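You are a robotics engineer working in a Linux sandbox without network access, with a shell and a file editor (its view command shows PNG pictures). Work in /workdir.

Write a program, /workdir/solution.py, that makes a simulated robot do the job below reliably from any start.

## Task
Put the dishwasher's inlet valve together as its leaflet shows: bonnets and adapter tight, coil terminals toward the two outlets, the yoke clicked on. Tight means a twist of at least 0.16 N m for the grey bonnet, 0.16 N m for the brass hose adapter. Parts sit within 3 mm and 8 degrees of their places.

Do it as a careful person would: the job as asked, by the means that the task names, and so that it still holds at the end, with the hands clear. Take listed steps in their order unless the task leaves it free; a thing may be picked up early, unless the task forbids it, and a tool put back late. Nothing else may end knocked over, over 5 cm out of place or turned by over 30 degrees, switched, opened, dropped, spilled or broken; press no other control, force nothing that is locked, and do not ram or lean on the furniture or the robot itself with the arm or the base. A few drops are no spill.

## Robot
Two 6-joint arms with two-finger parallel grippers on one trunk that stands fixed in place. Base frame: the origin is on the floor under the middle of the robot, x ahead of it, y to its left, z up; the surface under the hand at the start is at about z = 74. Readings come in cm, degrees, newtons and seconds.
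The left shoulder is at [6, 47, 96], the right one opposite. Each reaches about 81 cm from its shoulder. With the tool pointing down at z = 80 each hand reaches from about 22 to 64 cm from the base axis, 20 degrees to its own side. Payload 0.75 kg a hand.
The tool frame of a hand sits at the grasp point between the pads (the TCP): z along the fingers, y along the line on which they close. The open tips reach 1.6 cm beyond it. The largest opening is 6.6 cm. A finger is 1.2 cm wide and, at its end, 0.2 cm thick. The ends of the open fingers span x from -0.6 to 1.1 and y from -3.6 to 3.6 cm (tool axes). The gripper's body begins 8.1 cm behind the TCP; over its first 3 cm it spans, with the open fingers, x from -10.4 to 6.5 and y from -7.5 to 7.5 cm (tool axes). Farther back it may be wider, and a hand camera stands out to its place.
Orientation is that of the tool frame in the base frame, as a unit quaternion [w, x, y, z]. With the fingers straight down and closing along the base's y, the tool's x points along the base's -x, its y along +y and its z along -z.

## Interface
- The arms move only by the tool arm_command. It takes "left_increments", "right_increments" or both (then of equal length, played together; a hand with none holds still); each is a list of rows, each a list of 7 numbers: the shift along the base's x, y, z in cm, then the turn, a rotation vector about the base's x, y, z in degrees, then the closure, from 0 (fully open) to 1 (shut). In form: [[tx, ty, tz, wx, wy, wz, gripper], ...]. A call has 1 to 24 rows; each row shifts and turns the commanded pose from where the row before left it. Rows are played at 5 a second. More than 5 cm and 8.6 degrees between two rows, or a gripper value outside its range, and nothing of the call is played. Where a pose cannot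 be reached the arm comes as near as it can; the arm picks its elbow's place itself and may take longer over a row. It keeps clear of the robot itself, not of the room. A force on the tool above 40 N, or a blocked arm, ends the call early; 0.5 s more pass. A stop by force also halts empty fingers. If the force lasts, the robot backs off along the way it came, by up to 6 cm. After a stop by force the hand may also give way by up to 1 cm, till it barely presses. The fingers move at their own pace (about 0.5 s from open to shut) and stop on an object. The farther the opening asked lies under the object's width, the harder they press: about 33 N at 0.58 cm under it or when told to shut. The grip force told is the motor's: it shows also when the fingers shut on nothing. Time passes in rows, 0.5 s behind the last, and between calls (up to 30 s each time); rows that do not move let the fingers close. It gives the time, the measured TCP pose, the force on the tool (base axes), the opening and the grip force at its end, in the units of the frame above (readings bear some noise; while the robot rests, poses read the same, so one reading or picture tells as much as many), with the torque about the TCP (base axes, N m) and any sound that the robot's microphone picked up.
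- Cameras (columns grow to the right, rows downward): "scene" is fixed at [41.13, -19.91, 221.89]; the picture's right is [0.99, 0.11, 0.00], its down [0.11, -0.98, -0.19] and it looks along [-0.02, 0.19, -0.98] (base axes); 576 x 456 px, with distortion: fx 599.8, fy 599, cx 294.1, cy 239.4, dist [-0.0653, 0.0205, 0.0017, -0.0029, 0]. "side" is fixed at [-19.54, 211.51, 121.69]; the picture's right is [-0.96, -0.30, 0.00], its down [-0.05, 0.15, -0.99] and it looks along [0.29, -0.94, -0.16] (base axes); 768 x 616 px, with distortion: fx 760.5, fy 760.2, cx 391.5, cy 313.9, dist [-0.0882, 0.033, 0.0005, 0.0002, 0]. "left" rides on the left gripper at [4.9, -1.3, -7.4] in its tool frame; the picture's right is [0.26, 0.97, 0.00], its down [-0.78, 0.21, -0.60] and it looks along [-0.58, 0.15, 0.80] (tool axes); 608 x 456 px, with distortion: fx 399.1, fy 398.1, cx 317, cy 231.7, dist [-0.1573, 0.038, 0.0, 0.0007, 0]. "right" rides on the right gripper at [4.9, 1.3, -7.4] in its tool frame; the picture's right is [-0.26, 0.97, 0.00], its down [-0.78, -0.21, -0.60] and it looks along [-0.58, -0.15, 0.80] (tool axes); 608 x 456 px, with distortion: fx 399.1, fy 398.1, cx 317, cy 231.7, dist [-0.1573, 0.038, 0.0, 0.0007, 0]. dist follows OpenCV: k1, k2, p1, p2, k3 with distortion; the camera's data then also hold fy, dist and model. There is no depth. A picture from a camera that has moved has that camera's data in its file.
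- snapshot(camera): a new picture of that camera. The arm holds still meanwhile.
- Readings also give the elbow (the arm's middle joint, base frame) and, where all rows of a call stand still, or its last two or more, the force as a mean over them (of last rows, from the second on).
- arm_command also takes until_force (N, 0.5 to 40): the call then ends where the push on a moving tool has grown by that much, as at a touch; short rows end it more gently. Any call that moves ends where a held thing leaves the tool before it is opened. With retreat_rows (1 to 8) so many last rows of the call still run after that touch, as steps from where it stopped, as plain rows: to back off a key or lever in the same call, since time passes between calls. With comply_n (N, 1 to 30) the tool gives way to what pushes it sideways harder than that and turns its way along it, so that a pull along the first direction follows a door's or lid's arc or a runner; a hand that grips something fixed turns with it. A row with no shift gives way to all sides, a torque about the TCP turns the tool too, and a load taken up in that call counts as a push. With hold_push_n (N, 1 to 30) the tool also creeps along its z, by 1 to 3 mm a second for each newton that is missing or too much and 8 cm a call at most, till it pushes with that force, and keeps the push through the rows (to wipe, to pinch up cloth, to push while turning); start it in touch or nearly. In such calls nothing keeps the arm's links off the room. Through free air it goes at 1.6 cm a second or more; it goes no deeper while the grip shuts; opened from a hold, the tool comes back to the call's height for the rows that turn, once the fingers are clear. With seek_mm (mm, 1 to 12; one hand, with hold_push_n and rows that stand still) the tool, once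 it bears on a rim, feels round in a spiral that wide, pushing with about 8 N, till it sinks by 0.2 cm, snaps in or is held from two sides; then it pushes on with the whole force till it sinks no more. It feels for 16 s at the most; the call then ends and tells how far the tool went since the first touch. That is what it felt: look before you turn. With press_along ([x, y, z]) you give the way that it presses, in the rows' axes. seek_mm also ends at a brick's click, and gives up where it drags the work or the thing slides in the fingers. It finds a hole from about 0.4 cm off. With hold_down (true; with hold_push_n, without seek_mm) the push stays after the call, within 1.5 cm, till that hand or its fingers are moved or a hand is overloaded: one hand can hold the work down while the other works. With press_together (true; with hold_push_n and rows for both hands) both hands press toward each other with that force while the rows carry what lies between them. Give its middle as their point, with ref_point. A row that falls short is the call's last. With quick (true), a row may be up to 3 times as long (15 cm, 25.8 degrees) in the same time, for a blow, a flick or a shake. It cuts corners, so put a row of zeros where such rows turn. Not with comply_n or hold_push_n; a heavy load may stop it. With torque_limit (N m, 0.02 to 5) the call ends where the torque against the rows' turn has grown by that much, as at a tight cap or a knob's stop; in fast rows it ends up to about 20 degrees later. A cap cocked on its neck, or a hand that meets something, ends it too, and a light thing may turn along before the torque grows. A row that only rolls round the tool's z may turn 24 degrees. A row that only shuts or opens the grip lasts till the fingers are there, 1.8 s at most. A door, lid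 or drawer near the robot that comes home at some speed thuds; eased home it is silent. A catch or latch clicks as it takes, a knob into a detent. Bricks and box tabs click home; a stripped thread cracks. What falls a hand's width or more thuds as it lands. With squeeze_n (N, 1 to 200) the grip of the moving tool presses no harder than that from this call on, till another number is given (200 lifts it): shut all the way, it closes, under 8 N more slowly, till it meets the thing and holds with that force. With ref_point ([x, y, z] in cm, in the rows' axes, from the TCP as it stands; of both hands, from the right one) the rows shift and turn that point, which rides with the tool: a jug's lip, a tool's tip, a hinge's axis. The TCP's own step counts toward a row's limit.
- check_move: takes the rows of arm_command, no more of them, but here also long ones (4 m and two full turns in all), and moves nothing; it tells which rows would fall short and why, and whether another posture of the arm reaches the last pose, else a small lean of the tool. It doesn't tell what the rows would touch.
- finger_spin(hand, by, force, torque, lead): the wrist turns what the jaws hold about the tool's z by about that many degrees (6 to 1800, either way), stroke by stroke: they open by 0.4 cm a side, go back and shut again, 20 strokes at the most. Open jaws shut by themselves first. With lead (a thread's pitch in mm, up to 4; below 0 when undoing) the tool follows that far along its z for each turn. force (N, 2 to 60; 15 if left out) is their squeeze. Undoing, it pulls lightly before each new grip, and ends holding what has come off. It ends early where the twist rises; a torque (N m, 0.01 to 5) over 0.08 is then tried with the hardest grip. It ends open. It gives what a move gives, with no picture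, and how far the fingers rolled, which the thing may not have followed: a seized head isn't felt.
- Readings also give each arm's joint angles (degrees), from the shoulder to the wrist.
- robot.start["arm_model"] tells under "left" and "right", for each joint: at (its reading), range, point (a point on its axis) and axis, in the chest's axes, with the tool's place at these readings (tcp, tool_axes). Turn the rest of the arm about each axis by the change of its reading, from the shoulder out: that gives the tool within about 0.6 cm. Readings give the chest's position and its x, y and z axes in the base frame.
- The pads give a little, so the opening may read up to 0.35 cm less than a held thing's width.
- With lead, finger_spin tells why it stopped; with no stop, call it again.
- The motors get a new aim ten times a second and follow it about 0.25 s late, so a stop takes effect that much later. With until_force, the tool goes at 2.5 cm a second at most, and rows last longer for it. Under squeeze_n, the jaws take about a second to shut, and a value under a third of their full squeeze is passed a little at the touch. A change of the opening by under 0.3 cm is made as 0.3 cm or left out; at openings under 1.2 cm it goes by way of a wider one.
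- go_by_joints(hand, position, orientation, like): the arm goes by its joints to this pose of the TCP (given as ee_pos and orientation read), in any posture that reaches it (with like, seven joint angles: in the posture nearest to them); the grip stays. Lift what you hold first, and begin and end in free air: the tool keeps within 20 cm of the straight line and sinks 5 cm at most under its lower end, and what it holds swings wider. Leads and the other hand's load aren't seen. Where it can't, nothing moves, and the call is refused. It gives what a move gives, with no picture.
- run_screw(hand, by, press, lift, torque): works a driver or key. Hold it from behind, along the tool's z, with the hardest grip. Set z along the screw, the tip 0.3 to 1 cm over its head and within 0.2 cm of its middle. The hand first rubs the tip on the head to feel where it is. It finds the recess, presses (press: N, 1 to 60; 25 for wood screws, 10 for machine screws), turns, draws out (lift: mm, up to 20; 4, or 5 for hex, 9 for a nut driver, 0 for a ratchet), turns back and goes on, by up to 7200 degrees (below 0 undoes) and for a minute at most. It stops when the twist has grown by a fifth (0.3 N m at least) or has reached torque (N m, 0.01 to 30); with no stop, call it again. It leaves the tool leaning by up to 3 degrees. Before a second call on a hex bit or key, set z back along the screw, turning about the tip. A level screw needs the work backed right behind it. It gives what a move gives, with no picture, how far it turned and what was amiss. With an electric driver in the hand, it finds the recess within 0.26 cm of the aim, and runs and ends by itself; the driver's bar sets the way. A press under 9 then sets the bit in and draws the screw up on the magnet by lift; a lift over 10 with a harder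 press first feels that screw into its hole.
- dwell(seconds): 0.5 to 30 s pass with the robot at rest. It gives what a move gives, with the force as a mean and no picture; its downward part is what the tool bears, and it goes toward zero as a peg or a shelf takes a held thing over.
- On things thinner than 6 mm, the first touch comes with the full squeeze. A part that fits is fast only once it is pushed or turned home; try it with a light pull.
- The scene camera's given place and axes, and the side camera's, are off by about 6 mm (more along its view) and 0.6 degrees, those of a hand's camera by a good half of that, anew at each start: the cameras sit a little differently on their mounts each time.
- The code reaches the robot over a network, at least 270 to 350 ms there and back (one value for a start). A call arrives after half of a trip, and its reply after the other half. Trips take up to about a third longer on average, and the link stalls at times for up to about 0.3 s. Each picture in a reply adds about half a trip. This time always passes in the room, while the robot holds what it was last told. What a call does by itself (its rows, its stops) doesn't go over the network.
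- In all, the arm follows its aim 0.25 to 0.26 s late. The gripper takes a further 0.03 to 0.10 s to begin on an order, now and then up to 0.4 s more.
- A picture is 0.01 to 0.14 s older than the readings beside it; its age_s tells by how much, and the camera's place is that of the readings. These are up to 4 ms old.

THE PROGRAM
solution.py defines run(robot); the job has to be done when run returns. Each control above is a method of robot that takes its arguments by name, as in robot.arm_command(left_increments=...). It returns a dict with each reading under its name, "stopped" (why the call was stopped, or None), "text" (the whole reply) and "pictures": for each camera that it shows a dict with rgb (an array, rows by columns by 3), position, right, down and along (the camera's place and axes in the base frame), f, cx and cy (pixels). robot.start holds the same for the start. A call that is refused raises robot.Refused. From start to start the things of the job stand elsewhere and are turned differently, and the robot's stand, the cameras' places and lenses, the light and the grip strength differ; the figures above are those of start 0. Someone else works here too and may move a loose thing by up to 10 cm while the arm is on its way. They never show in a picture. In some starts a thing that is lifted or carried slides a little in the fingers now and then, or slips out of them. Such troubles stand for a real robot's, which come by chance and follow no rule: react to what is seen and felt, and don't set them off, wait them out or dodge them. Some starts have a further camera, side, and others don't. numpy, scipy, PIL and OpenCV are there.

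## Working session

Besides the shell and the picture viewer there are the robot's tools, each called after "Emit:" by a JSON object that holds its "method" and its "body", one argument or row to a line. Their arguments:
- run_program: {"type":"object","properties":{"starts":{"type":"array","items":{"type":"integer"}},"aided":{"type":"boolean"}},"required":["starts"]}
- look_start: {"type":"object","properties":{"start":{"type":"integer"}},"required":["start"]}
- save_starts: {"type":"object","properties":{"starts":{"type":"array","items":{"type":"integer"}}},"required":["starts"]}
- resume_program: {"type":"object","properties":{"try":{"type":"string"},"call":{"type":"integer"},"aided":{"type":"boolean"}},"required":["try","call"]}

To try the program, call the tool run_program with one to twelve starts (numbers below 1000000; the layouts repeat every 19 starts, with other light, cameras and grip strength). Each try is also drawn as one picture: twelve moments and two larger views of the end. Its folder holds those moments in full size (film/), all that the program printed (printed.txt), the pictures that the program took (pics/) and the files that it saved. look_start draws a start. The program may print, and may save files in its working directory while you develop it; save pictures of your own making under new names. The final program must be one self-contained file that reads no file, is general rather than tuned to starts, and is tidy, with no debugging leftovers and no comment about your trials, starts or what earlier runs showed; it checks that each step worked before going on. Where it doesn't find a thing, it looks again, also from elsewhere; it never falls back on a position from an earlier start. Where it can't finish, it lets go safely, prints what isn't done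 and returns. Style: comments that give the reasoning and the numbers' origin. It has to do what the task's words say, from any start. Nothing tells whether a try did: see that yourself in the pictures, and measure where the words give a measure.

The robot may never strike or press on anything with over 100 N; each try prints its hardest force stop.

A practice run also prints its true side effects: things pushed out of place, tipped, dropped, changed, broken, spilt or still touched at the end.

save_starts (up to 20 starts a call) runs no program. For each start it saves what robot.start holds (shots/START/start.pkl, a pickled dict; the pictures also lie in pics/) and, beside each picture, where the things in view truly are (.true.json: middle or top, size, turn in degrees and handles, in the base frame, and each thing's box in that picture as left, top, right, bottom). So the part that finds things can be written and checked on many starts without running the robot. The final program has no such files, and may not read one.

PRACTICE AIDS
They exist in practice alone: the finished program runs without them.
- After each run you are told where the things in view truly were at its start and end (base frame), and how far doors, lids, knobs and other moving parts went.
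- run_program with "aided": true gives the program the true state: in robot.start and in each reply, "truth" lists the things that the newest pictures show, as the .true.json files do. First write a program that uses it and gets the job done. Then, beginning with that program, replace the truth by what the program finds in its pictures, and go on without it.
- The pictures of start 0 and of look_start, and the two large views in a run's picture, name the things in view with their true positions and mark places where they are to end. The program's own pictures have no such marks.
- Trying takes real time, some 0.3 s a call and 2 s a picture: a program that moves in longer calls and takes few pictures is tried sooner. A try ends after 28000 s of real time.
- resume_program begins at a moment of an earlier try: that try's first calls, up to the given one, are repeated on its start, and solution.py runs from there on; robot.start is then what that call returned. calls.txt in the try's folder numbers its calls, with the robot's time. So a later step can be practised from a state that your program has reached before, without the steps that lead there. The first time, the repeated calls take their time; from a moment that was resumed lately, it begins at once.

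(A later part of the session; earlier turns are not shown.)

```bash
cd /workdir; cat src/k_run.py
```

```text
# ----------------------------------------------------------------------------
# The job: one action at a time, each chosen by how things stand
# ----------------------------------------------------------------------------
# The job is given up after so many setbacks in one step, or after so many seconds (it takes about 3000).
PATIENCE, TIME_LIMIT = 12, 7500


class Job:
    def __init__(self, bench):
        self.bench, self.body = bench, bench.body
        self.finder, self.planner = Finder(bench), Planner(bench)
        self.hands = Hands(bench, self.planner)
        self.steps = leaflet_steps()
        self.missing = set()  # lost things that were searched for in vain
        self.attempts = 0     # to insert the held part from its present grasp

    @property
    def undone(self):
        return [seat for seat in self.steps if not seat.done]

    def advance(self, seat):
        bench = self.bench
        spares = [thing for thing in bench.things
                  if thing.kind is seat.kind and not any(other.part is thing for other in self.steps)]
        lost = [thing for thing in bench.things if thing.lost and thing not in self.missing]
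        if self.body.lost:
            self.relocate(self.body, seat)
        elif bench.carrier:
            self.deliver(bench.carrier, seat)
        elif lost:
            self.relocate(lost[0], seat)
        elif not self.planner.body_is_handy:
            self.move_body()
        elif seat.part:
            self.finish(seat)
        elif all(part.lost for part in spares):
            self.missing -= set(spares)
            raise Trouble(f"the {seat.kind.name} is nowhere to be seen")
        else:
            self.fetch(self.planner.next_grasp([part for part in spares if not part.lost], seat))

    def fetch(self, choice):
        cost, *hold = choice
        if cost == np.inf:
            raise NoWay("no hand can take the next part")
        self.attempts = 0
        self.hands.take(*hold)
        hold[0].lift(2.0)

    def deliver(self, arm, seat):
        """Puts the held part into its seat, or else down."""
        part, spin = arm.held, None
        part.lost = self.bench.check(Shot(arm), part) is False
        if part.kind is seat.kind and not part.lost and self.attempts < 2 and self.planner.body_is_handy:
            spin = self.planner.fit_option(arm, seat, part, inv(part.local), arm.width + 0.1)[1]
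        if spin is None:
            self.planner.setbacks += 0.3
            return self.hands.set_down(arm)
        self.attempts += 1
        self.hands.insert(arm, seat, spin)
        plumb = angle_between(arm.pose[:3, 2], -Z) < 4 and norm((arm.pose - part.pose)[:2, 3]) < 0.45
        if plumb and arm is self.planner.worker and (seat.kind.screws or seat.kind is YOKE):
            arm.held = None
            seat.take_in(part, self.body)
            return self.finish(seat)
        self.hands.let_go(arm)
        seat.take_in(part, self.body)
        self.bench.look(arm, self.body, part)

    def finish(self, seat):
        """Makes a part fast in its seat, or makes sure that it sits there well; if it doesn't, it is fitted anew."""
        if seat.kind.screws:
            self.hands.screw(seat)
        elif seat.kind is YOKE:
            self.hands.click(seat)
        elif not (seat.part.seen and seat.holds_its_part() or self.inspect(seat.part) and seat.holds_its_part()):
            seat.part = None
            raise Trouble(f"the {seat.kind.name} doesn't sit well")
        seat.done, self.planner.setbacks = True, 0

    def inspect(self, part):
        """Looks at a part in the valve from two new sides. False if it is missed and never seen."""
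        found = []
        for _ in range(2):
            shot = self.finder.shoot(part.middle, 18)
            self.bench.check(shot, self.body)
            found.append(self.bench.check(shot, part))
        return True in found or False not in found

    def relocate(self, thing, next_seat):
        """Looks for a lost thing: in its seat if it may be there, else all over the table."""
        seat = next((seat for seat in self.steps if seat.part is thing), None)
        over_seat = norm((thing.middle - apply(self.body.pose, (*next_seat.at, 0)))[:2]) < 1
        if not seat and thing.kind is next_seat.kind and not next_seat.part and over_seat:
            seat = next_seat
            seat.take_in(thing, self.body)
        if seat and self.inspect(thing):
            thing.lost = False
            return
        thing.lost = True
        if self.finder.search(thing):
            if seat:
                seat.part, seat.done = None, False
        elif seat:
            thing.lost = False
        elif thing is self.body:
            raise Trouble("the valve body is nowhere to be seen")
        else:
            self.missing.add(thing)

    def move_body(self):
        """Slides the body to where a hand can screw on it, or first takes a part out of its way."""
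        handle = next((seat.part for seat in self.steps if seat.kind is ADAPTER and seat.part), self.body)
        arm, grasp, width, path, in_the_way = self.planner.body_move(handle)
        if in_the_way:
            self.planner.reserved = path
            self.fetch(self.planner.relay(in_the_way))
        else:
            self.hands.slide_body(arm, handle, grasp, width, path[-1])
            self.planner.setbacks += 0.3

    def recover(self):
        """Gets the hands clear of whatever they were at; a held part stays in the fingers."""
        for arm in self.bench.arms.values():
            if not arm.held and arm.closure == 1:
                arm.open(arm.width + GAP)
            if self.bench.clearance(arm.pose, arm.width, arm.held) < 2.5:
                arm.lift(4.0)

    def leave(self):
        if self.bench.carrier:
            self.hands.set_down(self.bench.carrier)
        self.bench.park()


def attempt(robot, action):
    """Runs an action. True if it went as planned; otherwise what went wrong is printed."""
    try:
        action()
    except (Trouble, robot.Refused) as trouble:
        print(f"Setback: {trouble}.")
        return False
    return True


def surveyed_bench(robot):
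    """The bench with its things found, or None. A survey that doesn't hold together is begun afresh."""
    for _ in range(3):
        bench = Bench(robot)
        if attempt(robot, Finder(bench).survey):
            return bench
        attempt(robot, bench.park)
    return None


def run(robot):
    bench = surveyed_bench(robot)
    if bench is None:
        print("Not done: nothing is assembled, as the valve body and its leaflet weren't made out.")
        return
    job = Job(bench)
    while job.undone and job.planner.setbacks < PATIENCE and bench.clock < TIME_LIMIT:
        if not attempt(robot, lambda: job.advance(job.undone[0])):
            job.planner.setbacks += 1
            attempt(robot, job.recover)
    attempt(robot, job.leave)
    if job.undone:
        print("Not done:", ", ".join(seat.kind.name for seat in job.undone))
    else:
        print("The valve is put together.")
```

```bash
cd /workdir; cat src/f_arm.py src/g_bench.py
```

```text
SHOULDERS = {"left": (6.0, 47.0, 96.0), "right": (6.0, -47.0, 96.0)}
# The hand cameras as the robot reports them in the tool frame (shift, rotation vector).
MOUNTS = {"left": (4.87, -1.28, -7.38, -31.17, -23.98, 72.45), "right": (4.86, 1.28, -7.32, -25.69, -33.34, 100.85)}
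WIDEST = 6.6
TIP = 1.69                           # the fingertips' z in the tool frame
PAD = np.array([0.33, 0, TIP - 0.4])  # where they hold a part
# Friction keeps each moving joint PLAY degrees behind its command, and gravity adds SAG.
PLAY, SAG = np.array([0.3, 0.9, 0.35, 0.12, 0.15, 0.2]), np.array([0, 0.7, 0.5, 0, -0.2, 0])
STROKE = 3.0  # well over the 1.8 cm within which friction holds the hand at its height


class Trouble(Exception):
    """A step didn't go as planned; the job looks around and plans anew."""


class NoWay(Trouble):
    """A hand can't get to a pose; nothing has moved."""


def finger_section(side, width, depth):
    """A finger's cross-section (x0, x1, y0, y1, z) at a depth behind its tip; it tapers toward the tip."""
    return (-0.12 - 0.36 * depth, 0.86 + 0.2 * depth,
            side * (width / 2 + 0.012 + 0.1 * depth), side * (width / 2 + 0.23 + 0.425 * depth), TIP - depth)


@functools.lru_cache(maxsize=200)
def finger_shape(width):
    shape = Shape()
    for side in (-1, 1):
        near, far = finger_section(side, width, 0), finger_section(side, width, 9)
        shape.frustum(near, far)
        shape.line((0.05, near[2], TIP), (0.65, near[2], TIP), weight=4)
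        for corner, depth in (((1, 3, 4), 2.2), ((0, 2, 4), 3.5)):
            shape.line(np.take(finger_section(side, width, 0.15), corner),
                       np.take(finger_section(side, width, depth), corner))
    return shape.done()


def box_points(low, high):
    grid = np.stack(np.meshgrid(*(np.linspace(a, b, int((b - a) / 1.7) + 2) for a, b in zip(low, high))), -1)
    grid = grid.reshape(-1, 3)
    return grid[np.sum((grid == low) | (grid == high), 1) + (grid[:, 2] == high[2]) > 1]


# The finger rail, the two camera mounts and the wrist, as the other hand's camera shows them, with 4 mm to spare.
HAND_BOXES = (((-3.0, -7.9, -12.5), (3.0, 7.9, -7.7)), ((3.0, -2.9, -9.5), (6.9, 2.9, -6.7)),
              ((-10.8, -3.5, -15), (-3.0, 3.5, -9.9)), ((-3.5, -3.5, -23), (3.5, 3.5, -17)))
HAND_POINTS = np.concatenate([box_points(low, high) for low, high in HAND_BOXES])


@functools.lru_cache(maxsize=200)
def hand_points(width):
    """Points all over the hand, to keep it clear of things."""
    points = []
    for side in (-1, 1):
        for depth in (0, 0.4, 0.8, 1.3, 1.9, 2.6, 3.5, 4.6, 6, 7.5, 9):
            x0, x1, y0, y1, z = finger_section(side, width, depth)
            points += [(x, y, z) for x in np.linspace(x0, x1, 3 + (depth > 2)) for y in (y0, (y0 + y1) / 2, y1)]
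    return np.r_[points, HAND_POINTS]


class Arm:
    """Moves one arm. All poses given to it are true ones; the filter's model turns them into readings."""

    def __init__(self, robot, name, belief):
        self.robot, self.name = robot, name
        self.shoulder = np.array(SHOULDERS[name])
        self.tool = Tool(belief, self.shoulder)
        self.camera = Link(belief, self.tool, step(MOUNTS[name]), (0.4, 0.4, 0.4, 0.4, 0.4, 0.4))
        self.read(robot.start)
        self.command = None  # the commanded pose as joint angles, if it is known
        self.bias = -SAG     # command less reading, apart from the friction
        self.closure = 0.0
        self.held, self.held_width = None, 0.0
        self.sounds = ""  # what was heard during its moves

    @property
    def joints(self):
        return self.tool.joints

    @property
    def pose(self):
        return self.tool.pose

    def read(self, reply):
        w, x, y, z = reply[self.name + "_orientation"]
        tool = pose(reply[self.name + "_ee_pos"], Rotation.from_quat([x, y, z, w]).as_matrix())
        self.tool.joints = joint_angles(self.shoulder, tool)
        self.width = reply[self.name + "_gripper_width"]
        self.force = np.array(reply[self.name + "_force"])
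        self.torque = np.array(reply[self.name + "_wrist_torque"])
        self.reply = reply

    def snapshot(self):
        picture = Picture(self.robot.snapshot(camera=self.name)["pictures"][self.name])
        # The camera's place is a later reading than the last move's, and the arm creeps in between.
        self.tool.joints = joint_angles(self.shoulder, picture.given @ inv(step(MOUNTS[self.name])))
        return picture

    def play(self, rows, **options):
        """Plays rows of shifts and turns. Returns why it was stopped, or None."""
        rows = [[*map(float, row), self.closure] for row in rows]
        for first in range(0, len(rows), 24):
            self.read(self.robot.arm_command(**{self.name + "_increments": rows[first:first + 24]}, **options))
            self.sounds += "".join(line for line in self.reply["text"].splitlines() if line.startswith("heard"))
            stop = self.reply["stopped"] or ("out of reach" if "out of reach" in self.reply["text"] else None)
            if self.reply["stopped"]:
                self.command = self.joints.copy()
            if stop != self.reply["stopped"] or "hold_push_n" in options:
                self.command = None
            if self.held and self.closure == 1 and self.width < self.held_width - 0.45:
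                part, self.held = self.held, None
                part.attach(None)
                part.lost = True
                raise Trouble(f"the {part.kind.name} slipped out of the fingers")
            if stop:
                return stop
        return None

    def send(self, commands):
        """Plays commanded joint angles, one row each, through free air or into a light touch."""
        tools = [joint_frames(self.shoulder, joints)[-1] for joints in [self.command, *commands]]
        rows = []
        for a, b in zip(tools, tools[1:]):
            move = np.r_[b[:3, 3] - a[:3, 3], rotvec(b @ inv(a))]
            parts = int(max(norm(move[:3]) / 4.9, norm(move[3:]) / 8.5)) + 1
            rows += [move / parts] * parts
        self.command = commands[-1]
        if stop := self.play(rows):
            raise Trouble(f"the {self.name} arm was stopped ({stop})")

    def go_by_joints(self, joints):
        """A move that also makes the commanded pose known, which the rows only ever change."""
        tool = joint_frames(self.shoulder, joints)[-1]
        x, y, z, w = Rotation.from_matrix(tool[:3, :3]).as_quat().tolist()
        self.read(self.robot.go_by_joints(hand=self.name, position=tool[:3, 3].tolist(), orientation=[w, x, y, z]))
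        self.command = joints

    def anchor(self):
        """Commands the arm to where it stands, if a push or a row that fell short has left the command unknown."""
        if self.command is None:
            self.bias, self.command = -SAG, self.joints.copy()
            with contextlib.suppress(self.robot.Refused):
                self.go_by_joints(self.joints + self.bias)

    def follow(self, path):
        """Follows a path of joint readings, leading each joint by its friction."""
        self.anchor()
        lead, last, commands = self.command - self.joints, self.joints, []
        for joints in path:
            share = np.clip(np.abs(joints - last) / 0.1, 0, 1)
            lead = lead + share * (self.bias + PLAY * np.sign(joints - last) - lead)
            commands.append(joints + lead)
            last = joints
        moved = np.abs(path[-1] - [self.joints, *path][-min(4, len(path) + 1)]) > 0.4
        self.send(commands + commands[-1:] * 2)
        self.bias = self.bias + 0.5 * moved * (path[-1] - self.joints)

    def paced(self, corners, pace):
        """Rows along straight joint-space legs, at most `pace` cm or twice as many degrees apart, eased at the ends."""
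        dense = np.array([corners[0], *(q for a, b in zip(corners, corners[1:]) for q in np.linspace(a, b, 13)[1:])])
        tools = [joint_frames(self.shoulder, joints)[-1] for joints in dense]
        moves = [six(inv(a) @ b) for a, b in zip(tools, tools[1:])]
        length = np.cumsum([0, *(max(norm(m[:3]), norm(m[3:]) / 2) + 1e-6 for m in moves)])
        count = int(length[-1] / pace) + 1
        strides = np.r_[0.4, np.ones(count), 0.5, 0.2] if count > 2 else np.ones(count)
        marks = np.cumsum(strides) / strides.sum() * length[-1]
        return np.stack([np.interp(marks, length, column) for column in dense.T], 1)

    def slide(self, goal, pace=1.0):
        """Moves along a straight line."""
        start = self.pose
        move, spin = goal[:3, 3] - start[:3, 3], rotvec(goal @ inv(start))
        count = int(max(norm(move) / pace, norm(spin) / (5 * pace))) + 1
        tools = [pose(start[:3, 3] + s * move, rot(s * spin) @ start[:3, :3]) for s in np.arange(1, count + 1) / count]
        self.follow(np.clip(self.tool.joints_for(np.array(tools)), JOINT_LOW - 6, JOINT_HIGH + 3))

    def lift(self, height):
        self.slide(shift(z=height) @ self.pose, 0.8)

    def stroke(self, depth=0.0, change=0.0, sway=False):
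        """Rises and comes straight down again, to `depth` under the commanded pose with a `change` of its joints.

        The waist has no part in a plumb stroke, so friction holds it; `sway` shakes it loose at the top.
        """
        self.anchor()
        end = joint_frames(self.shoulder, self.command + change)[-1]
        swing_by = [-1.1, -1.1, -0.5, 0.0, 0.2, 0.2] if sway else [0.0]
        heights = [STROKE] * len(swing_by) + [*np.arange(0.2 - depth, STROKE - 0.1, 0.4)[::-1], *[-depth] * 3]
        commands = joint_angles(self.shoulder, np.array([shift(z=height) @ end for height in heights]))
        rise = np.linspace(self.command, commands[0], 4)[1:]
        commands[:len(swing_by), 0] += swing_by
        self.send([*rise, *commands])

    def bear_down(self, depth):
        """Goes on down by so much, or pushes with 1.2 N a millimetre on what it meets; then takes the push off."""
        end = joint_frames(self.shoulder, self.command)[-1]
        heights = depth * np.array([-0.4, -0.8, -1, -1, -1, -0.5, 0])
        self.send(list(joint_angles(self.shoulder, np.array([shift(z=height) @ end for height in heights]))))

    def miss(self, goal):
        """How far the lower end of what the hand holds, or else the TCP, is from where a pose would have it."""
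        point = self.held.local[:3, 3] if self.held else np.zeros(3)
        return apply(goal, point) - apply(self.pose, point)

    def aim(self, goal, tolerance):
        """Rehearses a stroke until it ends on a pose.

        Friction makes single nudges jump by millimetres, but the same stroke ends within 0.5 mm each time.
        """
        for attempt in range(5):
            miss, askew = self.miss(goal), norm(rotvec(goal @ inv(self.pose)))
            if attempt and norm(miss[:2]) < tolerance and abs(miss[2]) < 0.15 and askew < 1:
                return
            if norm(miss) > 2 * STROKE or askew > 15:
                raise Trouble(f"the {self.name} hand is too far off to take aim")
            # From afar the stroke first stops short; close by, part of the miss is chance and is left alone.
            target = shift(z=0.3 * (norm(miss) > 1)) @ (goal if askew > 0.7 else pose(miss) @ self.pose)
            change = (self.tool.joints_for(target) - self.joints) * (1.0 if norm(miss) > 0.25 else 0.6)
            aside = abs(np.radians(change[0])) * norm((goal[:3, 3] - self.shoulder)[:2])
            self.stroke(change=change, sway=aside > 0.7 * tolerance)
            if self.force[2] > 14:  # in free air, friction reads as 9 N at the most
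                raise Trouble(f"the {self.name} hand met something as it took aim")

    def open(self, width):
        self.closure = float(np.clip(1 - width / WIDEST, 0, 1))
        self.play([np.zeros(6)])

    def shut(self, squeeze):
        self.closure = 1.0
        self.play([np.zeros(6)] * 2, squeeze_n=squeeze)
        self.held_width = self.width


# ----------------------------------------------------------------------------
# What stands on the bench, and keeping track of it
# ----------------------------------------------------------------------------
TABLE = 74.0
PLATFORM = (18.5, 84.5)  # x of its front and z of its top, each with the arm's own margin of 1.3 cm
DOWN = turn(180 * Y)
ANY_LEAFLET = (leaflet_shape(200), shift(54, 0, TABLE))  # it stands behind the parts, at the edge of the reach


class Thing(Link):
    def __init__(self, belief, kind):
        super().__init__(belief, None, shift(40, 5, TABLE), np.zeros(6))
        self.kind, self.shape = kind, kind.shape
        self.lost, self.seen = True, False
        self.haunts = []  # poses from which it had to be moved, as it couldn't be fitted from there

    def put(self, place, doubt):
        """Declares the thing to be resting on the table, within about `doubt` cm of a place."""
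        self.reset(None, place, self.rest_sigma(doubt, place))
        self.lost = False

    def rest_sigma(self, doubt, place):
        spins = not self.kind.round or abs(place[2, 2]) < 0.9
        level = (0.01, 0.1, 0.1) if self.kind is BODY else (0.025, 0.4, 0.4)
        return np.array([doubt, doubt, *level, min(doubt * 40 / self.kind.size, 8) if spins else 0.1])

    def slack(self):
        """How it is apt to stray unnoticed, in its parent's axes: in the hand, in the valve or on the table."""
        if isinstance(self.parent, Tool):
            return np.array([0.06, 0.01, 0.1, 0.5, 2.5, 0.5])
        if self.parent:
            return np.array([0.04, 0.04, 0.1, 1, 1, 0.1 if self.kind.round else 2])
        return self.rest_sigma(0.1, self.local)

    @property
    def pivot(self):
        return PAD if isinstance(self.parent, Tool) else apply(self.local, self.kind.middle)

    @property
    def middle(self):
        return apply(self.pose, self.kind.middle)


class Shot:
    """A picture with the readings that go with it, so that it can be used again once the arm is known better."""

    def __init__(self, arm):
        self.arm, self.picture = arm, arm.snapshot()
        self.joints, self.width = arm.joints, arm.width

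    def chain(self):
        """The camera's chain as it stood then; with this, a shot can serve the filter as a reference."""
        tool = self.arm.tool
        now, tool.joints = tool.joints, self.joints
        result = self.arm.camera.chain()
        tool.joints = now
        return result

    @property
    def camera(self):
        return self.arm.tool.frames(self.joints)[-1] @ self.arm.camera.local

    def pixels(self, points):
        return self.picture.project(apply(inv(self.camera), points))

    def on_level(self, pixel, z):
        camera = self.camera
        ray = camera[:3, :3] @ self.picture.rays(pixel)
        return camera[:3, 3] + ray * (z - camera[2, 3]) / ray[2]

    def in_front(self, solids):
        """The fingers and other solids (shape, place), in the camera's frame."""
        back = inv(self.camera)
        return [(finger_shape(round(self.width, 1)), inv(self.arm.camera.local))] + [
            (shape, back @ place) for shape, place in solids]

    def faces(self, points):
        """Which points are near enough, and seen steeply enough, for things there to be made out."""
        camera = self.camera
        rays = points - camera[:3, 3]
        distance = np.linalg.norm(rays, axis=-1)
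        return (distance < 45) & (-rays[..., 2] > 0.6 * distance) & (rays @ camera[:3, 2] > 0.6 * distance)

    def sees(self, points, solids=(), margin=3):
        """Which points are in the picture and not hidden."""
        local = apply(inv(self.camera), points)
        seen = (local[..., 2] > 1) & self.picture.inside(self.picture.project(local), margin)
        for shape, place in self.in_front(solids):
            seen[seen] = ~shape.hides(inv(place)[:3, 3], apply(inv(place), local[seen]))
        return seen


class Bench:
    def __init__(self, robot):
        self.belief = Belief()
        self.arms = {name: Arm(robot, name, self.belief) for name in SHOULDERS}
        # In the order of searching: what is plain to see comes first and is then masked.
        self.things = [Thing(self.belief, kind) for kind in (
            BODY, ORANGE_COIL, BLUE_COIL, ADAPTER, STRAINER, RESTRICTOR, DIAPHRAGM, DIAPHRAGM, BLOCK, YOKE,
            BONNET, BONNET, PLUNGER, PLUNGER)]
        self.body = self.things[0]
        self.leaflets = []  # (shape, place)

    @property
    def present(self):
        return [thing for thing in self.things if not thing.lost and not (thing.parent is self.body and self.body.lost)]

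    @property
    def clock(self):
        return max(arm.reply["t"] for arm in self.arms.values())

    @property
    def carrier(self):
        return next((arm for arm in self.arms.values() if arm.held), None)

    def nearest_arm(self, point):
        return min(self.arms.values(), key=lambda arm: norm(arm.shoulder - point))

    def solids(self, thing=None):
        """Shapes and places of all that may hide a thing."""
        return [(other.shape, other.pose) for other in self.present if other is not thing]

    def measure(self, shot, thing, slack):
        """Matches a thing near its expected place, allowing it to have strayed by `slack` (sigmas in its parent)."""
        place = self.belief.relation(thing, shot)[0]
        cov = 2 * self.belief.spread(thing, shot) + thing.in_own_axes(slack) + reading_noise(place)
        return match(shot.picture, thing.shape, place, cov, shot.in_front(self.solids(thing)))

    def check(self, shot, thing):
        """Corrects a thing's place by a picture. True if it is there, False if it isn't, None if it can't be told."""
        slack = strayed = thing.slack()
        expected = self.belief.relation(thing, shot)[0]
        seen = self.measure(shot, thing, slack)
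        if seen.in_view < 0.2:
            return None
        # What is in the hand can't be mistaken for anything else, so it is sought farther afield.
        for factor in (5, 14) if thing is shot.arm.held else (5,):
            if seen.support < 0.62:
                wider = self.measure(shot, thing, factor * slack)
                # Among many places one may fit by chance, so a long jump takes stronger evidence.
                if wider.support > seen.support + (0.12 if norm((wider.place - expected)[:3, 3]) < 0.85 else 0.25):
                    seen, strayed = wider, 0.6 * factor * slack
        # In the valve, the rims around a seat lend support even to a part that isn't there.
        if seen.support < (0.42 if thing.parent is self.body else thing.kind.least_support):
            return None if seen.in_view < 0.45 else False
        if self.belief.surprise(thing, shot, seen.place, seen.information) > 3.5:
            thing.loosen(2 * strayed)
        self.belief.update(thing, shot, seen.place, seen.information)
        thing.seen = True
        return True

    def look(self, arm, *focus):
        """Takes a picture and corrects the places of some things by it; each has to be about where it should."""
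        shot = Shot(arm)
        for thing in focus:
            if not thing.lost and self.check(shot, thing) is False:
                thing.lost = True
                raise Trouble(f"the {thing.kind.name} isn't where it should be")

    def frontier(self, points):
        """How far each point is from the robot's own platform and from the leaflets, or from where they may stand."""
        platform = np.linalg.norm((points[:, ::2] - PLATFORM).clip(min=0), axis=1)
        return np.min([platform, *(shape.distance(apply(inv(place), points))
                                   for shape, place in self.leaflets or [ANY_LEAFLET])], 0)

    def gap(self, points, ignore=()):
        """The least distance of some points from the leaflet and the things."""
        least = self.frontier(points).min()
        for thing in self.present:
            if thing not in ignore:
                local = apply(inv(thing.pose), points)
                local = local[np.linalg.norm(local, axis=1) < thing.kind.size + 3]
                if len(local):
                    least = min(least, thing.shape.distance(local).min())
        return least

    def clearance(self, tool, width, held=None):
        """The least distance of a hand, and of what it holds, from the table, the leaflet and the things."""
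        points = hand_points(round(float(width), 1))
        if held is not None:
            points = np.r_[points, apply(held.local, held.kind.points[::3])]
        points = apply(tool, points)
        return min(points[:, 2].min() - TABLE, self.gap(points, [held]))

    def route(self, arm, goal):
        """Corners of a path, in joint angles, over whatever stands between a hand and a pose; None if there is none."""
        start, last = arm.pose, arm.tool.joints_for(goal)
        if joint_room(last) < 0:
            return None
        ends = [(tool[:3, 3], self.clearance(tool, arm.width, arm.held)) for tool in (start, goal)]
        for rise, inward in ((0, 0), (1.5, 0), (3, 0), (5, 0), (5, 2), (8, 0), (8, 3), (12, 4), (17, 6), (12, 12)):
            # Drawing the hand in keeps it within reach and off the leaflet.
            over = [pose(rise * Z - inward * toward(heading(tool[:3, 3] - arm.shoulder))) @ tool
                    for tool in (start, goal)]
            corners = [arm.joints, *np.clip(arm.tool.joints_for(np.array(over)), JOINT_LOW, JOINT_HIGH), last]
            tools = (arm.tool.frames(joints)[-1] for joints in arm.paced(corners, 1.5))
            # 2 cm covers the sag of the arm; near its ends a path needn't be clearer than they are.
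            if all(self.clearance(tool, arm.width, arm.held)
                   >= min(2.0, *(gap - 0.2 + 0.3 * norm(tool[:2, 3] - end[:2]) for end, gap in ends)) for tool in tools):
                return corners
        return None

    def travel(self, arm, goal):
        corners = self.route(arm, goal)
        if corners is None:
            raise NoWay(f"the {arm.name} arm has no clear way")
        arm.follow(arm.paced(corners, 2.2 if arm.held else 3.2))
        # What the arm's model misses changes with its posture.
        arm.tool.base.loosen((0.01, 0.01, 0.01, 0.02, 0.02, 0.02))

    def face(self, arm, point, distance=18.0, earlier=()):
        """Takes a hand's camera to where it looks down on a point, if it can from another side than `earlier`.

        Returns the direction in which the camera then stands from the point.
        """
        spot = apply(arm.camera.local, distance * unit((0, -0.2, 1)))  # in the picture, just above the fingers
        outward = pose(point) @ turn(heading(point - arm.shoulder) * Z)
        tools = np.array([outward @ turn(-tilt * Y) @ DOWN @ turn(roll * Z) @ pose(-spot)
                          for tilt in (-15, 0, 15, 30, 45) for roll in range(0, 360, 30)])
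        joints = arm.tool.joints_for(tools)
        sides = ((tools @ arm.camera.local)[:, :3, 3] - point) / distance
        # A slanting view shows a thing's height as well as its place.
        costs = 0.1 * np.abs(joints - arm.joints).sum(1) + 200 * np.abs(sides[:, 2] - sides[:, 2].clip(0.8, 0.9))
        costs += sum(100 * (0.7 - np.linalg.norm(sides - side, axis=1)).clip(min=0) for side in earlier)
        width = arm.width if arm.held else WIDEST
        for index, in cheapest(np.where(joint_room(joints) > 3, costs, np.inf)):
            if self.clearance(tools[index], width, arm.held) > 2 and self.route(arm, tools[index]):
                self.travel(arm, tools[index])
                if arm.closure and not arm.held:
                    arm.open(width)
                return sides[index]
        raise NoWay(f"the {arm.name} hand has nowhere to look from")

    def park(self, busy=None):
        """Sends the arms, but for a busy one, to their own sides."""
        for arm in self.arms.values():
            if arm is not busy and norm((arm.pose - parking(arm))[:3, 3]) > 6:
                self.travel(arm, parking(arm))


def parking(arm):
    return pose(arm.shoulder * (0, 1.07, 0) + (32, 0, 102)) @ DOWN
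```

```bash
cd /workdir; cat src/e_parts.py
```

```text
# ----------------------------------------------------------------------------
# The parts, as measured in calibrated hand-camera pictures. A part's frame has
# its origin under its middle and z up as it stands in the valve. The body's
# origin lies between the two seats, with the outlets toward -y.
# ----------------------------------------------------------------------------
INLET, SEATS = (0.0, 5.4), ((-3.0, 0.0), (3.0, 0.0))
LEAFLET_WIDTH = 42.0
PLATE_TOP, SEAT_FLOOR, SEAT_RIM, INLET_RIM = 0.3, 2.83, 3.4, 5.0


def body_shape():
    s = Shape()
    s.block((-6.2, -2.6, 0), (6.2, 7.4, PLATE_TOP))
    s.frame((-6.2, -2.6), (6.2, 7.4), PLATE_TOP)
    s.block((-3, -1.07, 0), (3, 1.07, 1.86))
    s.block((-0.97, 0, 0), (0.97, 5.4, 1.87))
    for side, seat in zip((-1, 1), SEATS):
        for y in (-1.4, 6.0):
            s.ring(0.275, PLATE_TOP, shift(5.2 * side, y))
        s.line((-3, 1.07 * side, 1.86), (3, 1.07 * side, 1.86), weight=0.5)
        s.line((0.97 * side, 1.07, 1.87), (0.97 * side, 5.4, 1.87), weight=0.5)
        at = shift(*seat)
        s.lathe([(1.79, PLATE_TOP, 1), (1.79, 2.2, 0), (1.6, SEAT_FLOOR, 0)], at=at)
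        s.tube(1.28, 1.6, SEAT_FLOOR - 0.1, SEAT_RIM, at)
        s.wall(1.72, 2.5, 1.72, 3.3, at)
        s.ring(1.6, SEAT_RIM, at)
        s.ring(1.28, SEAT_RIM, at)
        s.ring(0.385, SEAT_FLOOR, at, weight=2)
        s.lathe([(0.6, 1.8, 0), (0.6, 3.4, 0), (0.55, 4.4, 0), (0.5, 4.71, 1)], at=at @ shift(z=1.23) @ turn(90 * X))
    at = shift(*INLET)
    s.lathe([(1.44, PLATE_TOP, 1), (1.44, 2.5, 0)], at=at)
    s.tube(1.01, 1.26, 2.4, INLET_RIM, at)
    s.wall(1.33, 3.8, 1.33, 4.9, at)
    s.ring(1.26, INLET_RIM, at)
    s.ring(1.01, INLET_RIM, at)
    return s.done()


def restrictor_shape():
    s = Shape(0.15)
    s.lathe([(0.95, 0.08, 1), (0.95, 1.21, 1)])
    s.ring(0.235, 1.31, weight=2)
    return s.done()


def strainer_shape():
    s = Shape(0.15)
    s.lathe([(0.96, 0.08, 1), (0.96, 2.0, 1)])
    s.ring(0.735, 2.0)
    return s.done()


def adapter_shape():
    s = Shape(0.2)
    s.lathe([(1.72, 0.1, 1), (1.72, 2.13, 0.5)], bore=1.36)
    s.lathe([(1.55, 1.9, 0), (1.55, 2.15, 0), (1.55, 2.5, 1), (0.69, 2.9, 0), (0.69, 3.85, 0.5)])
    s.ring(0.55, 3.85)
    s.ring(1.36, 0.0)
    return s.done()


def diaphragm_shape():
    s = Shape(0.15)
    s.lathe([(1.2, 0.1, 0), (1.2, 0.15, 1), (1.2, 0.2, 0)])
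    s.tube(0, 1.1, 0, 0.3)
    s.tube(0, 0.94, 0, 0.6)
    s.lathe([(0.945, 0.4, 1), (0.945, 1.6, 1)], bore=0.66)
    s.ring(0.66, 1.6)
    return s.done()


def plunger_shape():
    s = Shape(0.15)
    # The polished wall mirrors the table and often fades into it; the spring on top always glints.
    for radius, z0, z1, wall, rims in ((0.595, 0.08, 3.15, 0.3, (0.3, 0.1)), (0.33, 3.2, 3.92, 1.5, (0, 2))):
        s.tube(0, radius, z0, z1)
        s.wall(radius, z0, radius, z1, weight=wall)
        for z, weight in zip((z0, z1), rims):
            s.ring(radius, z, weight=weight)
    return s.done()


def bonnet_shape():
    s = Shape(0.2)
    s.lathe([(2.13, 0.05, 1), (2.13, 1.95, 1)], bore=1.73)
    s.ring(1.73, 0.0)
    s.tube(0.7, 2.13, 1.3, 1.95)
    s.lathe([(0.955, 2.0, 0.3), (0.955, 5.9, 1)])
    return s.done()


def coil_shape():
    s = Shape(0.2)
    s.box((-1.82, -1.82, 0), (1.82, 1.82, 3), corner=0.16)
    s.box((-1.11, -2.34, 1.3), (1.11, -1.7, 2.6), 0.5, 0.16)
    for side in (-1, 1):
        s.ring(1.035, 1.5 + 1.5 * side)
        # The terminals count most: but for them, a coil looks the same from the front and the back.
        x = 0.58 * side
        s.block((x - 0.04, -3.3, 1.69), (x + 0.04, -2.3, 2.29))
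        s.line((x, -3.3, 1.69), (x, -3.3, 2.29), weight=5)
        for z in (1.69, 2.29):
            s.line((x, -2.5, z), (x, -3.3, z), weight=2.5)
        for y in (-1.1, 1.1):
            s.line((1.81 * side, y, 0.1), (1.81 * side, y, 2.9))
    return s.done()


def yoke_shape():
    s = Shape(0.2)
    s.box((-4.72, -1.5, 0), (4.72, 1.5, 0.78), corner=0.05)
    s.box((-1.09, -0.97, 0.78), (1.09, 0.97, 1.95), 0.5, 0.15, foot=False)
    for seat in SEATS:
        s.ring(1.02, 0.78, shift(*seat))
        s.ring(1.02, 0.0, shift(*seat))
    return s.done()


def block_shape():
    s = Shape(0.3)
    s.box((-4.03, -1.82, 0), (4.03, 1.82, 1.62), corner=0.1)
    for x in (-2.2, 2.2):
        s.ring(0.68, 1.62, shift(x))
    return s.done()


def leaflet_shape(width):
    """The leaflet on its stand, from the middle of its foot line; it leans back along x."""
    s = Shape()
    s.frustum((-0.5, 20, -width / 2, width / 2, 0), (13, 15, -width / 2, width / 2, 27))
    return s.done()


# Ranges of hue, saturation and brightness, wide enough for the cameras' colour casts and for shade.
GREY = ((-30, 330), (0, 0.33), (0.3, 9))
COLOURS = {"diaphragm": ((-12, 15), (0.45, 1), (0, 9)), "orange coil": ((16, 33), (0.55, 1), (0, 9)),
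           "plunger block": ((22, 39), (0.22, 0.68), (0.3, 9)), "adapter": ((33, 50), (0.62, 1), (0, 9)),
           "strainer": ((35, 58), (0.38, 1), (0, 9)), "restrictor": ((100, 150), (0.28, 1), (0, 9)),
           "blue coil": ((200, 235), (0.38, 1), (0, 9)), "yoke": ((-30, 330), (0, 0.45), (0, 0.62))}


class Kind:
    """A kind of part.

    grips: where the fingers may take it, as (point, closing axis or None for any radius, width); the first
    is the one for fitting it. rests: how else than upright it can lie, as (rotation vector, moves to right it).
    turns: how many turns about z look alike. lean: the tilt from which it safely rocks back upright when let go
    (half of what tips it). squeeze: newtons, light for thin plastic and rubber. screws: the height and the width
    of the grip for screwing it, and the newtons to press it with. slant: how far from its axis the fingers may point
    as they fit it. least_support: the share of its outline that shows even in poor light.
    """

    def __init__(self, name, shape, grips=(), rests=(), turns=1, lean=0, squeeze=25, screws=None, slant=45,
                 least_support=0.38):
        self.name, self.shape, self.grips, self.slant = name, shape, grips, 0 if screws else slant
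        self.colour = COLOURS.get(name, GREY)
        self.lean, self.squeeze, self.screws, self.least_support = lean, squeeze, screws, least_support
        self.round = turns > 2
        self.spins = np.array([turn(360 / turns * k * Z) for k in range(turns)])
        self.points = shape.creases[:, :3]
        self.middle = (self.points.min(0) + self.points.max(0)) / 2
        self.size = np.linalg.norm(self.points, axis=1).max()
        self.radius = np.linalg.norm(self.points - self.middle, axis=1).max()
        self.rests = [(self.standing(turn(vector)), moves) for vector, moves in [(0 * Z, 0), *rests]]

    def next_up(self, moves):
        """The part's own direction that should point up after the next of so many moves."""
        return next(rest[2, :3] for rest, left in self.rests if left == moves - 1)

    def standing(self, tilt):
        """The part at a tilt, with its middle over the origin and its lowest point at z = 0."""
        tilted = tilt @ pose(-self.middle)
        return shift(z=-min(apply(tilted, self.points)[:, 2].min(), tilted[2, 3])) @ tilted


def round_kind(name, shape, grips, rests, **traits):
    return Kind(name, shape, [((0, 0, z), None, width) for z, width in grips],
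                [(tilt * Y, 1 + (tilt == 180)) for tilt in rests], 24, **traits)


def coil_kind(name):
    # At the edge of the reach the hand must point away from the shoulder; it may then have to take two corners.
    corners = [((0, 0, 2.0), toward(angle), 5.0) for angle in (45, 135)]
    return Kind(name, coil_shape(), [((0, 0, 2.0), X, 3.62), ((0, 1.2, 1.5), Z, 3.0), *corners],
                [(-90 * X, 1), (180 * X, 2), (90 * Y, 2), (-90 * Y, 2)], lean=15)


BODY = Kind("valve body", body_shape(), [((*INLET, 4.0), toward(a), 2.66) for a in (90, 45, 135, 0)], squeeze=200)
RESTRICTOR = round_kind("restrictor", restrictor_shape(), [(1.1, 1.9), (0.65, 1.9)], (90, 180), lean=20, squeeze=12,
                        slant=30)
STRAINER = round_kind("strainer", strainer_shape(), [(1.55, 1.92), (1.0, 1.92)], (90, 180), lean=15, squeeze=12)
ADAPTER = round_kind("adapter", adapter_shape(), [(1.4, 3.44)], (90,), lean=15, screws=(1.5, 3.44, 12))
DIAPHRAGM = round_kind("diaphragm", diaphragm_shape(), [(1.2, 1.89), (0.15, 2.4)], (100, 180), lean=20, squeeze=12)
PLUNGER = round_kind("plunger", plunger_shape(), [(2.4, 1.19), (1.6, 1.19)], (90,), squeeze=15, least_support=0.27)
BONNET = round_kind("bonnet", bonnet_shape(), [(4.3, 1.91), (3.3, 1.91), (1.1, 4.26)], (107,), lean=20,
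                    screws=(2.65, 1.91, 15))
BLUE_COIL, ORANGE_COIL = coil_kind("blue coil"), coil_kind("orange coil")
YOKE = Kind("yoke", yoke_shape(), [((0, 0, 1.5), Y, 1.94), ((0, 0, 1.5), X, 2.18)], [(180 * X, 2), (90 * X, 1)], 2, 15)
BLOCK = Kind("plunger block", block_shape(), turns=2)


class Seat:
    """A part's place in the valve. Heights are those of the part's underside over the table.

    gates: the heights just above each edge that it has to pass, where the hand takes aim. mouth: the last of
    these edges. free: where it is let go, or where its thread begins. home: where it ends.
    """

    def __init__(self, kind, at, gates, mouth, free, home):
        self.kind, self.at, self.gates, self.mouth, self.free, self.home = kind, at, gates, mouth, free, home
        self.part, self.turned, self.done = None, 0.0, False

    def take_in(self, part, body):
        """Declares a part that has just been let go to be in this seat."""
        self.part, self.turned = part, 0.0
        part.parent = body
        part.reset(body, shift(*self.at, self.free if self.kind.screws else self.home), part.slack())
        part.lost = part.seen = False

    def holds_its_part(self):
        """Whether the part is seen where it belongs, well within the 3 mm and 8 degrees that are allowed."""
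        place = self.part.local
        askew = np.abs(wrap(heading(place[:3, 0]), 360 / len(self.kind.spins))) * (not self.kind.round)
        return (norm(place[:2, 3] - self.at) < 0.25 and place[2, 3] < self.home + 0.3
                and angle_between(place[:3, 2], Z) < 6 and askew < 5)


def leaflet_steps():
    """The steps in the leaflet's order. Seen from the outlets, it has the blue coil on the left."""
    return [Seat(RESTRICTOR, INLET, [5.55], INLET_RIM, 4.55, 2.6),
            Seat(STRAINER, INLET, [5.55], INLET_RIM, 4.15, 3.9),
            Seat(ADAPTER, INLET, [6.45], INLET_RIM, 4.8, 4.0),
            *(Seat(DIAPHRAGM, at, [3.95], SEAT_RIM, 2.9, 2.8) for at in SEATS),
            *(Seat(PLUNGER, at, [4.95], 4.4, 3.65, 3.6) for at in SEATS),
            *(Seat(BONNET, at, [8.15, 5.8], SEAT_RIM, 3.2, 2.6) for at in SEATS),
            *(Seat(kind, at, [9.2], 8.6, 4.75, 4.6) for kind, at in zip((BLUE_COIL, ORANGE_COIL), SEATS)),
            Seat(YOKE, (0.0, 0.0), [9.2], 8.6, 7.7, 7.6)]
```

```bash
cd /workdir; cat src/h_find.py
```

```text
# ----------------------------------------------------------------------------
# Finding things
# ----------------------------------------------------------------------------
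CELL = 0.25
PLAN = np.moveaxis(np.mgrid[17:80:CELL, -38:48:CELL, TABLE:TABLE + 1], 0, -1)[:, :, 0]  # what the hands can reach


def covered(picture, solids):
    """Which pixels some solids cover; they are given as (shape, place in the camera's frame)."""
    mask = np.zeros(picture.rgb.shape[:2], np.uint8)
    for shape, place in solids:
        for hull in shape.hulls:
            local = apply(place, hull)
            local = local[local[:, 2] > 0.7 * np.linalg.norm(local[:, :2], axis=1)]
            if len(local):
                cv2.fillConvexPoly(mask, cv2.convexHull(picture.project(local).astype(np.int32)), 1)
    return mask


def grown(mask, pixels):
    return cv2.dilate(mask, np.ones((2 * pixels + 1,) * 2)) > 0


def leaflet_place(shots):
    """The middle of the leaflet's foot line, which is a long step from the grey table to white card; or None."""
    steps, counts = np.zeros((2, *PLAN.shape[:2]), np.float32)
    for shot in shots:
        seen = shot.sees(PLAN)
        level = np.log(shot.picture.sample(cv2.blur(shot.picture.rgb, (3, 3)).min(2), shot.pixels(PLAN)) + 5.0)
        both = seen[4:] & seen[:-4]
        steps[2:-2] += both * np.clip((level[4:] - level[:-4]) / 0.3, -1, 1)
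        counts[2:-2] += both
    steps /= np.maximum(counts, 1)
    best, place = 0.5, None
    for yaw in np.arange(-30, 30.1, 1.0):
        along = np.arange(-LEAFLET_WIDTH / 2, LEAFLET_WIDTH / 2, CELL)[:, None] * toward(yaw + 90)[:2] / CELL
        line = np.zeros((len(along) + 1,) * 2, np.float32)
        line[tuple(np.round(along + len(along) // 2).astype(int).T)] = 1 / len(along)
        scores = cv2.filter2D(steps, -1, line, borderType=cv2.BORDER_CONSTANT)
        if scores.max() > best:
            # The white face begins about 6 mm behind the card's lower edge.
            best, place = scores.max(), pose(PLAN.reshape(-1, 3)[scores.argmax()], rot(yaw * Z)) @ shift(-0.6)
    return place


class Search:
    """The search for one lost thing in one picture."""

    def __init__(self, bench, shot, thing):
        self.shot, self.picture, self.kind = shot, shot.picture, thing.kind
        self.others = shot.in_front(bench.solids() + bench.leaflets)
        self.riders = [(other.shape, other.local) for other in bench.things if other.parent is thing]
        self.free = ~grown(covered(self.picture, self.others), 5)
        self.painted = self.picture.painted(self.kind.colour) & self.free
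        self.edges = self.picture.any_edge * self.free
        self.askew = np.sqrt(bench.belief.spread(shot, None).diagonal()[3:].max())  # how far the camera may be off

    def in_front(self, place):
        return self.others + [(shape, place @ local) for shape, local in self.riders]

    def spots(self):
        """Where there are edges in the thing's colour with plain table around them, as (how clearly, point)."""
        points = PLAN + 1.5 * Z
        pixels = self.shot.pixels(points)
        seen = self.shot.faces(points) & self.picture.inside(pixels)
        own, others = (self.picture.sample(self.edges * mask, pixels) * seen / np.float32(255)
                       for mask in (self.painted, ~self.painted))
        scale = min(self.kind.radius, 0.8 * self.kind.size) / CELL
        blobs = cv2.GaussianBlur(own, (0, 0), 0.55 * scale) - cv2.GaussianBlur(own + others / 2, (0, 0), 1.5 * scale)
        peaks = seen & (blobs > 0.06) & (blobs == cv2.dilate(blobs, np.ones((2 * int(scale) + 1,) * 2)))
        return list(zip(blobs[peaks], points[peaks]))

    def guesses(self, spot):
        """Places near a spot where the outline fits well: the best of each rest, and the best in other turns."""
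        shot, kind, back = self.shot, self.kind, inv(self.shot.camera)
        per_cm, pixel = self.picture.focal[0] / norm(apply(back, spot)), shot.pixels(spot)
        stride = int(kind.radius * per_cm / 35) + 1
        reach = int((1.0 + 0.3 * kind.radius) * per_cm / stride)
        found = {}
        for number, (rest, _) in enumerate(kind.rests):
            height = apply(rest, kind.middle)[2]
            for yaw in np.arange(0, 360 / len(kind.spins) if abs(rest[2, 2]) > 0.99 else 360, 7.5):
                stance = shift(z=-height) @ turn(yaw * Z) @ rest
                place = back @ pose(shot.on_level(pixel, TABLE + height)) @ stance
                _, _, pixels, normals, weights = self.picture.outline(kind.shape, place, self.in_front(place))
                if len(pixels) < 12:
                    continue
                scores = self.picture.best_shifts(pixels, normals, weights, reach, stride)
                moved = (np.array(np.unravel_index(scores.argmax(), scores.shape))[::-1] - reach) * stride
                if scores.max() > found.get((number, yaw // 90), (0,))[0]:
                    found[number, yaw // 90] = (scores.max(), number,
                                                pose(shot.on_level(pixel + moved, TABLE + height)) @ stance)
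        ranked = sorted(found.values(), key=lambda guess: -guess[0])
        return [place for rank, (score, number, place) in enumerate(ranked) if score > ranked[0][0] - 0.15
                and sum(other[1] == number for other in ranked[:rank]) < 1 + 2 * (number == 0 or rank < 3)]

    def fit(self, place):
        axes = adjoint(inv(place) @ pose(apply(place, self.kind.middle)))
        sigma = np.array([0.15, 0.15, 0, 0, 0, 4]) + self.askew * np.array([0.05, 0.05, 0.3, 1, 1, 0])
        place = inv(self.shot.camera) @ place
        return match(self.picture, self.kind.shape, place, axes @ np.diag(sigma ** 2) @ axes.T, self.in_front(place))

    def rate(self, place):
        """How well a place is borne out (0 to 1), and by how many points of the outline.

        The outline has to lie on edges, hold the thing's colour and have plain table around it.
        """
        seen = self.fit(place)
        mask = covered(self.picture, [(self.kind.shape, seen.place)])
        around = self.free & grown(mask, 12) & ~grown(mask, 4)
        colour = np.sum(self.painted & (mask > 0)) / (mask.sum() + 1)
        clutter = self.edges[around].sum() / 255 / (around.sum() + 1)
        return seen.support * min(colour / 0.5, 1) - max(clutter - 0.3, 0), seen.points


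def likeliest(guesses, searches):
    """The guess that some pictures bear out best: (mean rating, lowest rating, place)."""
    best = (-np.inf, 0, 0, None)
    for place in guesses:
        ratings, points = np.transpose([search.rate(place) for search in searches])
        # Each point on an edge speaks for a guess and each one off against it; a slight edge to the upright one.
        evidence = np.sum((ratings - 0.4) * points) + (place[2, 2] > 0.9) * 0.04 * points.sum()
        if evidence > best[0]:
            best = (evidence, np.average(ratings, weights=points + 1), ratings.min(), place)
    return best[1:]


class Finder:
    def __init__(self, bench):
        self.bench = bench
        self.sides = []  # (point, direction) of the views so far

    def shoot(self, point, distance, arm=None):
        """A picture of a point, from another side than the last ones."""
        arm = arm or self.bench.carrier or self.bench.nearest_arm(point)
        self.bench.park(busy=arm)
        earlier = [side for other, side in self.sides[-12:] if norm(other - point) < 6]
        self.sides.append((point, self.bench.face(arm, point, distance, earlier)))
        return Shot(arm)

    def sweep(self, start, distance):
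        """Yields pictures till all that the hands can reach has been in view, working outward from a point."""
        cells = PLAN[20:-30:12, 28:-16:12].reshape(-1, 3) + Z
        while len(cells):
            first = np.linalg.norm(cells - start, axis=1).argmin()
            target = cells[np.linalg.norm(cells - cells[first], axis=1) < 0.4 * distance].mean(0)
            cells = np.delete(cells, first, 0)
            try:
                shot = self.shoot(target, distance)
            except NoWay:
                continue
            near = np.linalg.norm(cells - shot.camera[:3, 3], axis=1) < 1.35 * distance
            cells = cells[~(near & shot.sees(cells, margin=25) & shot.sees(cells + 2 * Z) & shot.sees(cells - Z))]
            yield shot

    def candidates(self, thing, shots, witnesses=()):
        """Yields (guesses, the searches that bear the best of them out, that one) for the spots in some pictures."""
        searches = [Search(self.bench, shot, thing) for shot in [*shots, *witnesses]]
        spots = [(clarity, spot, search) for search in searches[:len(shots)] for clarity, spot in search.spots()]
        for _, spot, search in sorted(spots, key=lambda row: -row[0])[:8 + 2 * len(shots)]:
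            guesses = search.guesses(spot)
            rating, _, place = likeliest(guesses, [search])
            if rating > 0.42:
                # Pictures agree on a place only once the arms are calibrated.
                points = apply(place, thing.kind.points[::4])
                panel = [search] + [other for other in searches if other is not search and search.askew < 1
                                    and other.shot.faces(points).all()
                                    and other.shot.sees(points, self.bench.solids()).mean() > 0.9][:3]
                rating, _, place = likeliest(guesses, panel)
                if rating > 0.42:
                    yield guesses, panel, place

    def confirm(self, thing, guesses, panel, place):
        """Looks closely at a candidate, from up to three sides. Returns its place if it is borne out, else None."""
        for look in range(3):
            middle = apply(place, thing.kind.middle)
            panel.append(Search(self.bench, self.shoot(middle, 15 + thing.kind.radius), thing))
            guesses += panel[-1].guesses(middle)
            rating, _, place = likeliest(guesses, panel)
            closely = panel[-1].rate(place)[0]
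            if rating < 0.36 or closely < 0.25:
                return None
            # From one side, a stray edge or two may pass for a fallen part.
            if rating > 0.47 and closely > 0.38 and place[2, 2] > 0.9:
                return place
        return place if rating > 0.42 else None

    def find(self, thing, shots, witnesses=()):
        """Finds a lost thing in some pictures and makes sure of it. True if that worked."""
        for guesses, panel, place in self.candidates(thing, shots, witnesses):
            with contextlib.suppress(NoWay):
                if (place := self.confirm(thing, guesses, panel, place)) is not None:
                    thing.put(place, 1.0)
                    for search in panel[::-1]:
                        seen = search.fit(place)
                        if seen.support > thing.kind.least_support:
                            self.bench.belief.update(thing, search.shot, seen.place, seen.information)
                    return True
        return False

    def search(self, thing):
        """Looks for a lost thing: where it was, then farther and farther around, then all over from closer by."""
        for distance in (27, 20):
            shots = []
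            for shot in self.sweep(thing.middle, distance):
                if self.find(thing, [shot], shots[-3:]):
                    return True
                shots = [*shots[-3:], shot]
        return False

    def calibrate(self, body):
        """Views the body from all sides with each hand, which gives the arms' errors. Returns the pictures."""
        bench, belief, prior, sightings, shots = self.bench, self.bench.belief, self.bench.belief.cov.copy(), [], []
        for arm, distance in itertools.product(bench.arms.values(), (27, 25, 23, 21, 20, 19, 18)):
            shot = self.shoot(body.middle, distance, arm)
            if not any(other.arm is arm for other in shots):
                # The fingers tell how the camera sits on the hand.
                seen = match(shot.picture, finger_shape(shot.width), inv(arm.camera.local),
                             belief.spread(arm.tool, arm.camera))
                sightings.append((arm.tool, arm.camera, seen.place, seen.information))
                belief.update(*sightings[-1])
            shots.append(shot)
            seen = bench.measure(shot, body, np.zeros(6))
            if seen.support > 0.55:
                sightings.append((body, shot, seen.place, seen.information))
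                belief.update(*sightings[-1])
        # The first updates were linearised far from the truth, so all are made again from where they ended.
        for _ in range(3):
            belief.cov = prior.copy()
            for sighting in sightings:
                belief.update(*sighting)
        if len(sightings) < len(shots) or max(belief.surprise(*sighting) for sighting in sightings) > 6:
            raise Trouble("the views of the valve body don't agree")
        return shots

    def survey(self):
        """Finds the body, calibrates the arms on it, and finds the leaflet and the parts."""
        bench, body = self.bench, self.bench.body
        for arm in bench.arms.values():
            arm.go_by_joints(arm.tool.joints_for(parking(arm)))
        shots = list(self.sweep(np.array([30, 40, TABLE]), 30))
        place = next((search.shot.camera @ search.fit(place).place
                      for _, (search,), place in self.candidates(body, shots) if search.rate(place)[0] > 0.55), None)
        if place is None:
            raise Trouble("the valve body is nowhere to be seen")
        body.put(shift(*place[:2, 3], TABLE) @ turn(heading(place[:3, 0]) * Z), 5.0)
        shots += self.calibrate(body)
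        place = leaflet_place(shots)
        if place is None:
            raise Trouble("the leaflet is nowhere to be seen")
        # The next bench's leaflet stands to the right of this one, a little farther back.
        bench.leaflets = [(leaflet_shape(LEAFLET_WIDTH), place),
                          (leaflet_shape(60), pose(place[:3, 3] + (2, -30 - LEAFLET_WIDTH / 2, 0)))]
        for thing in bench.things:
            if thing.lost:
                self.find(thing, shots)
```

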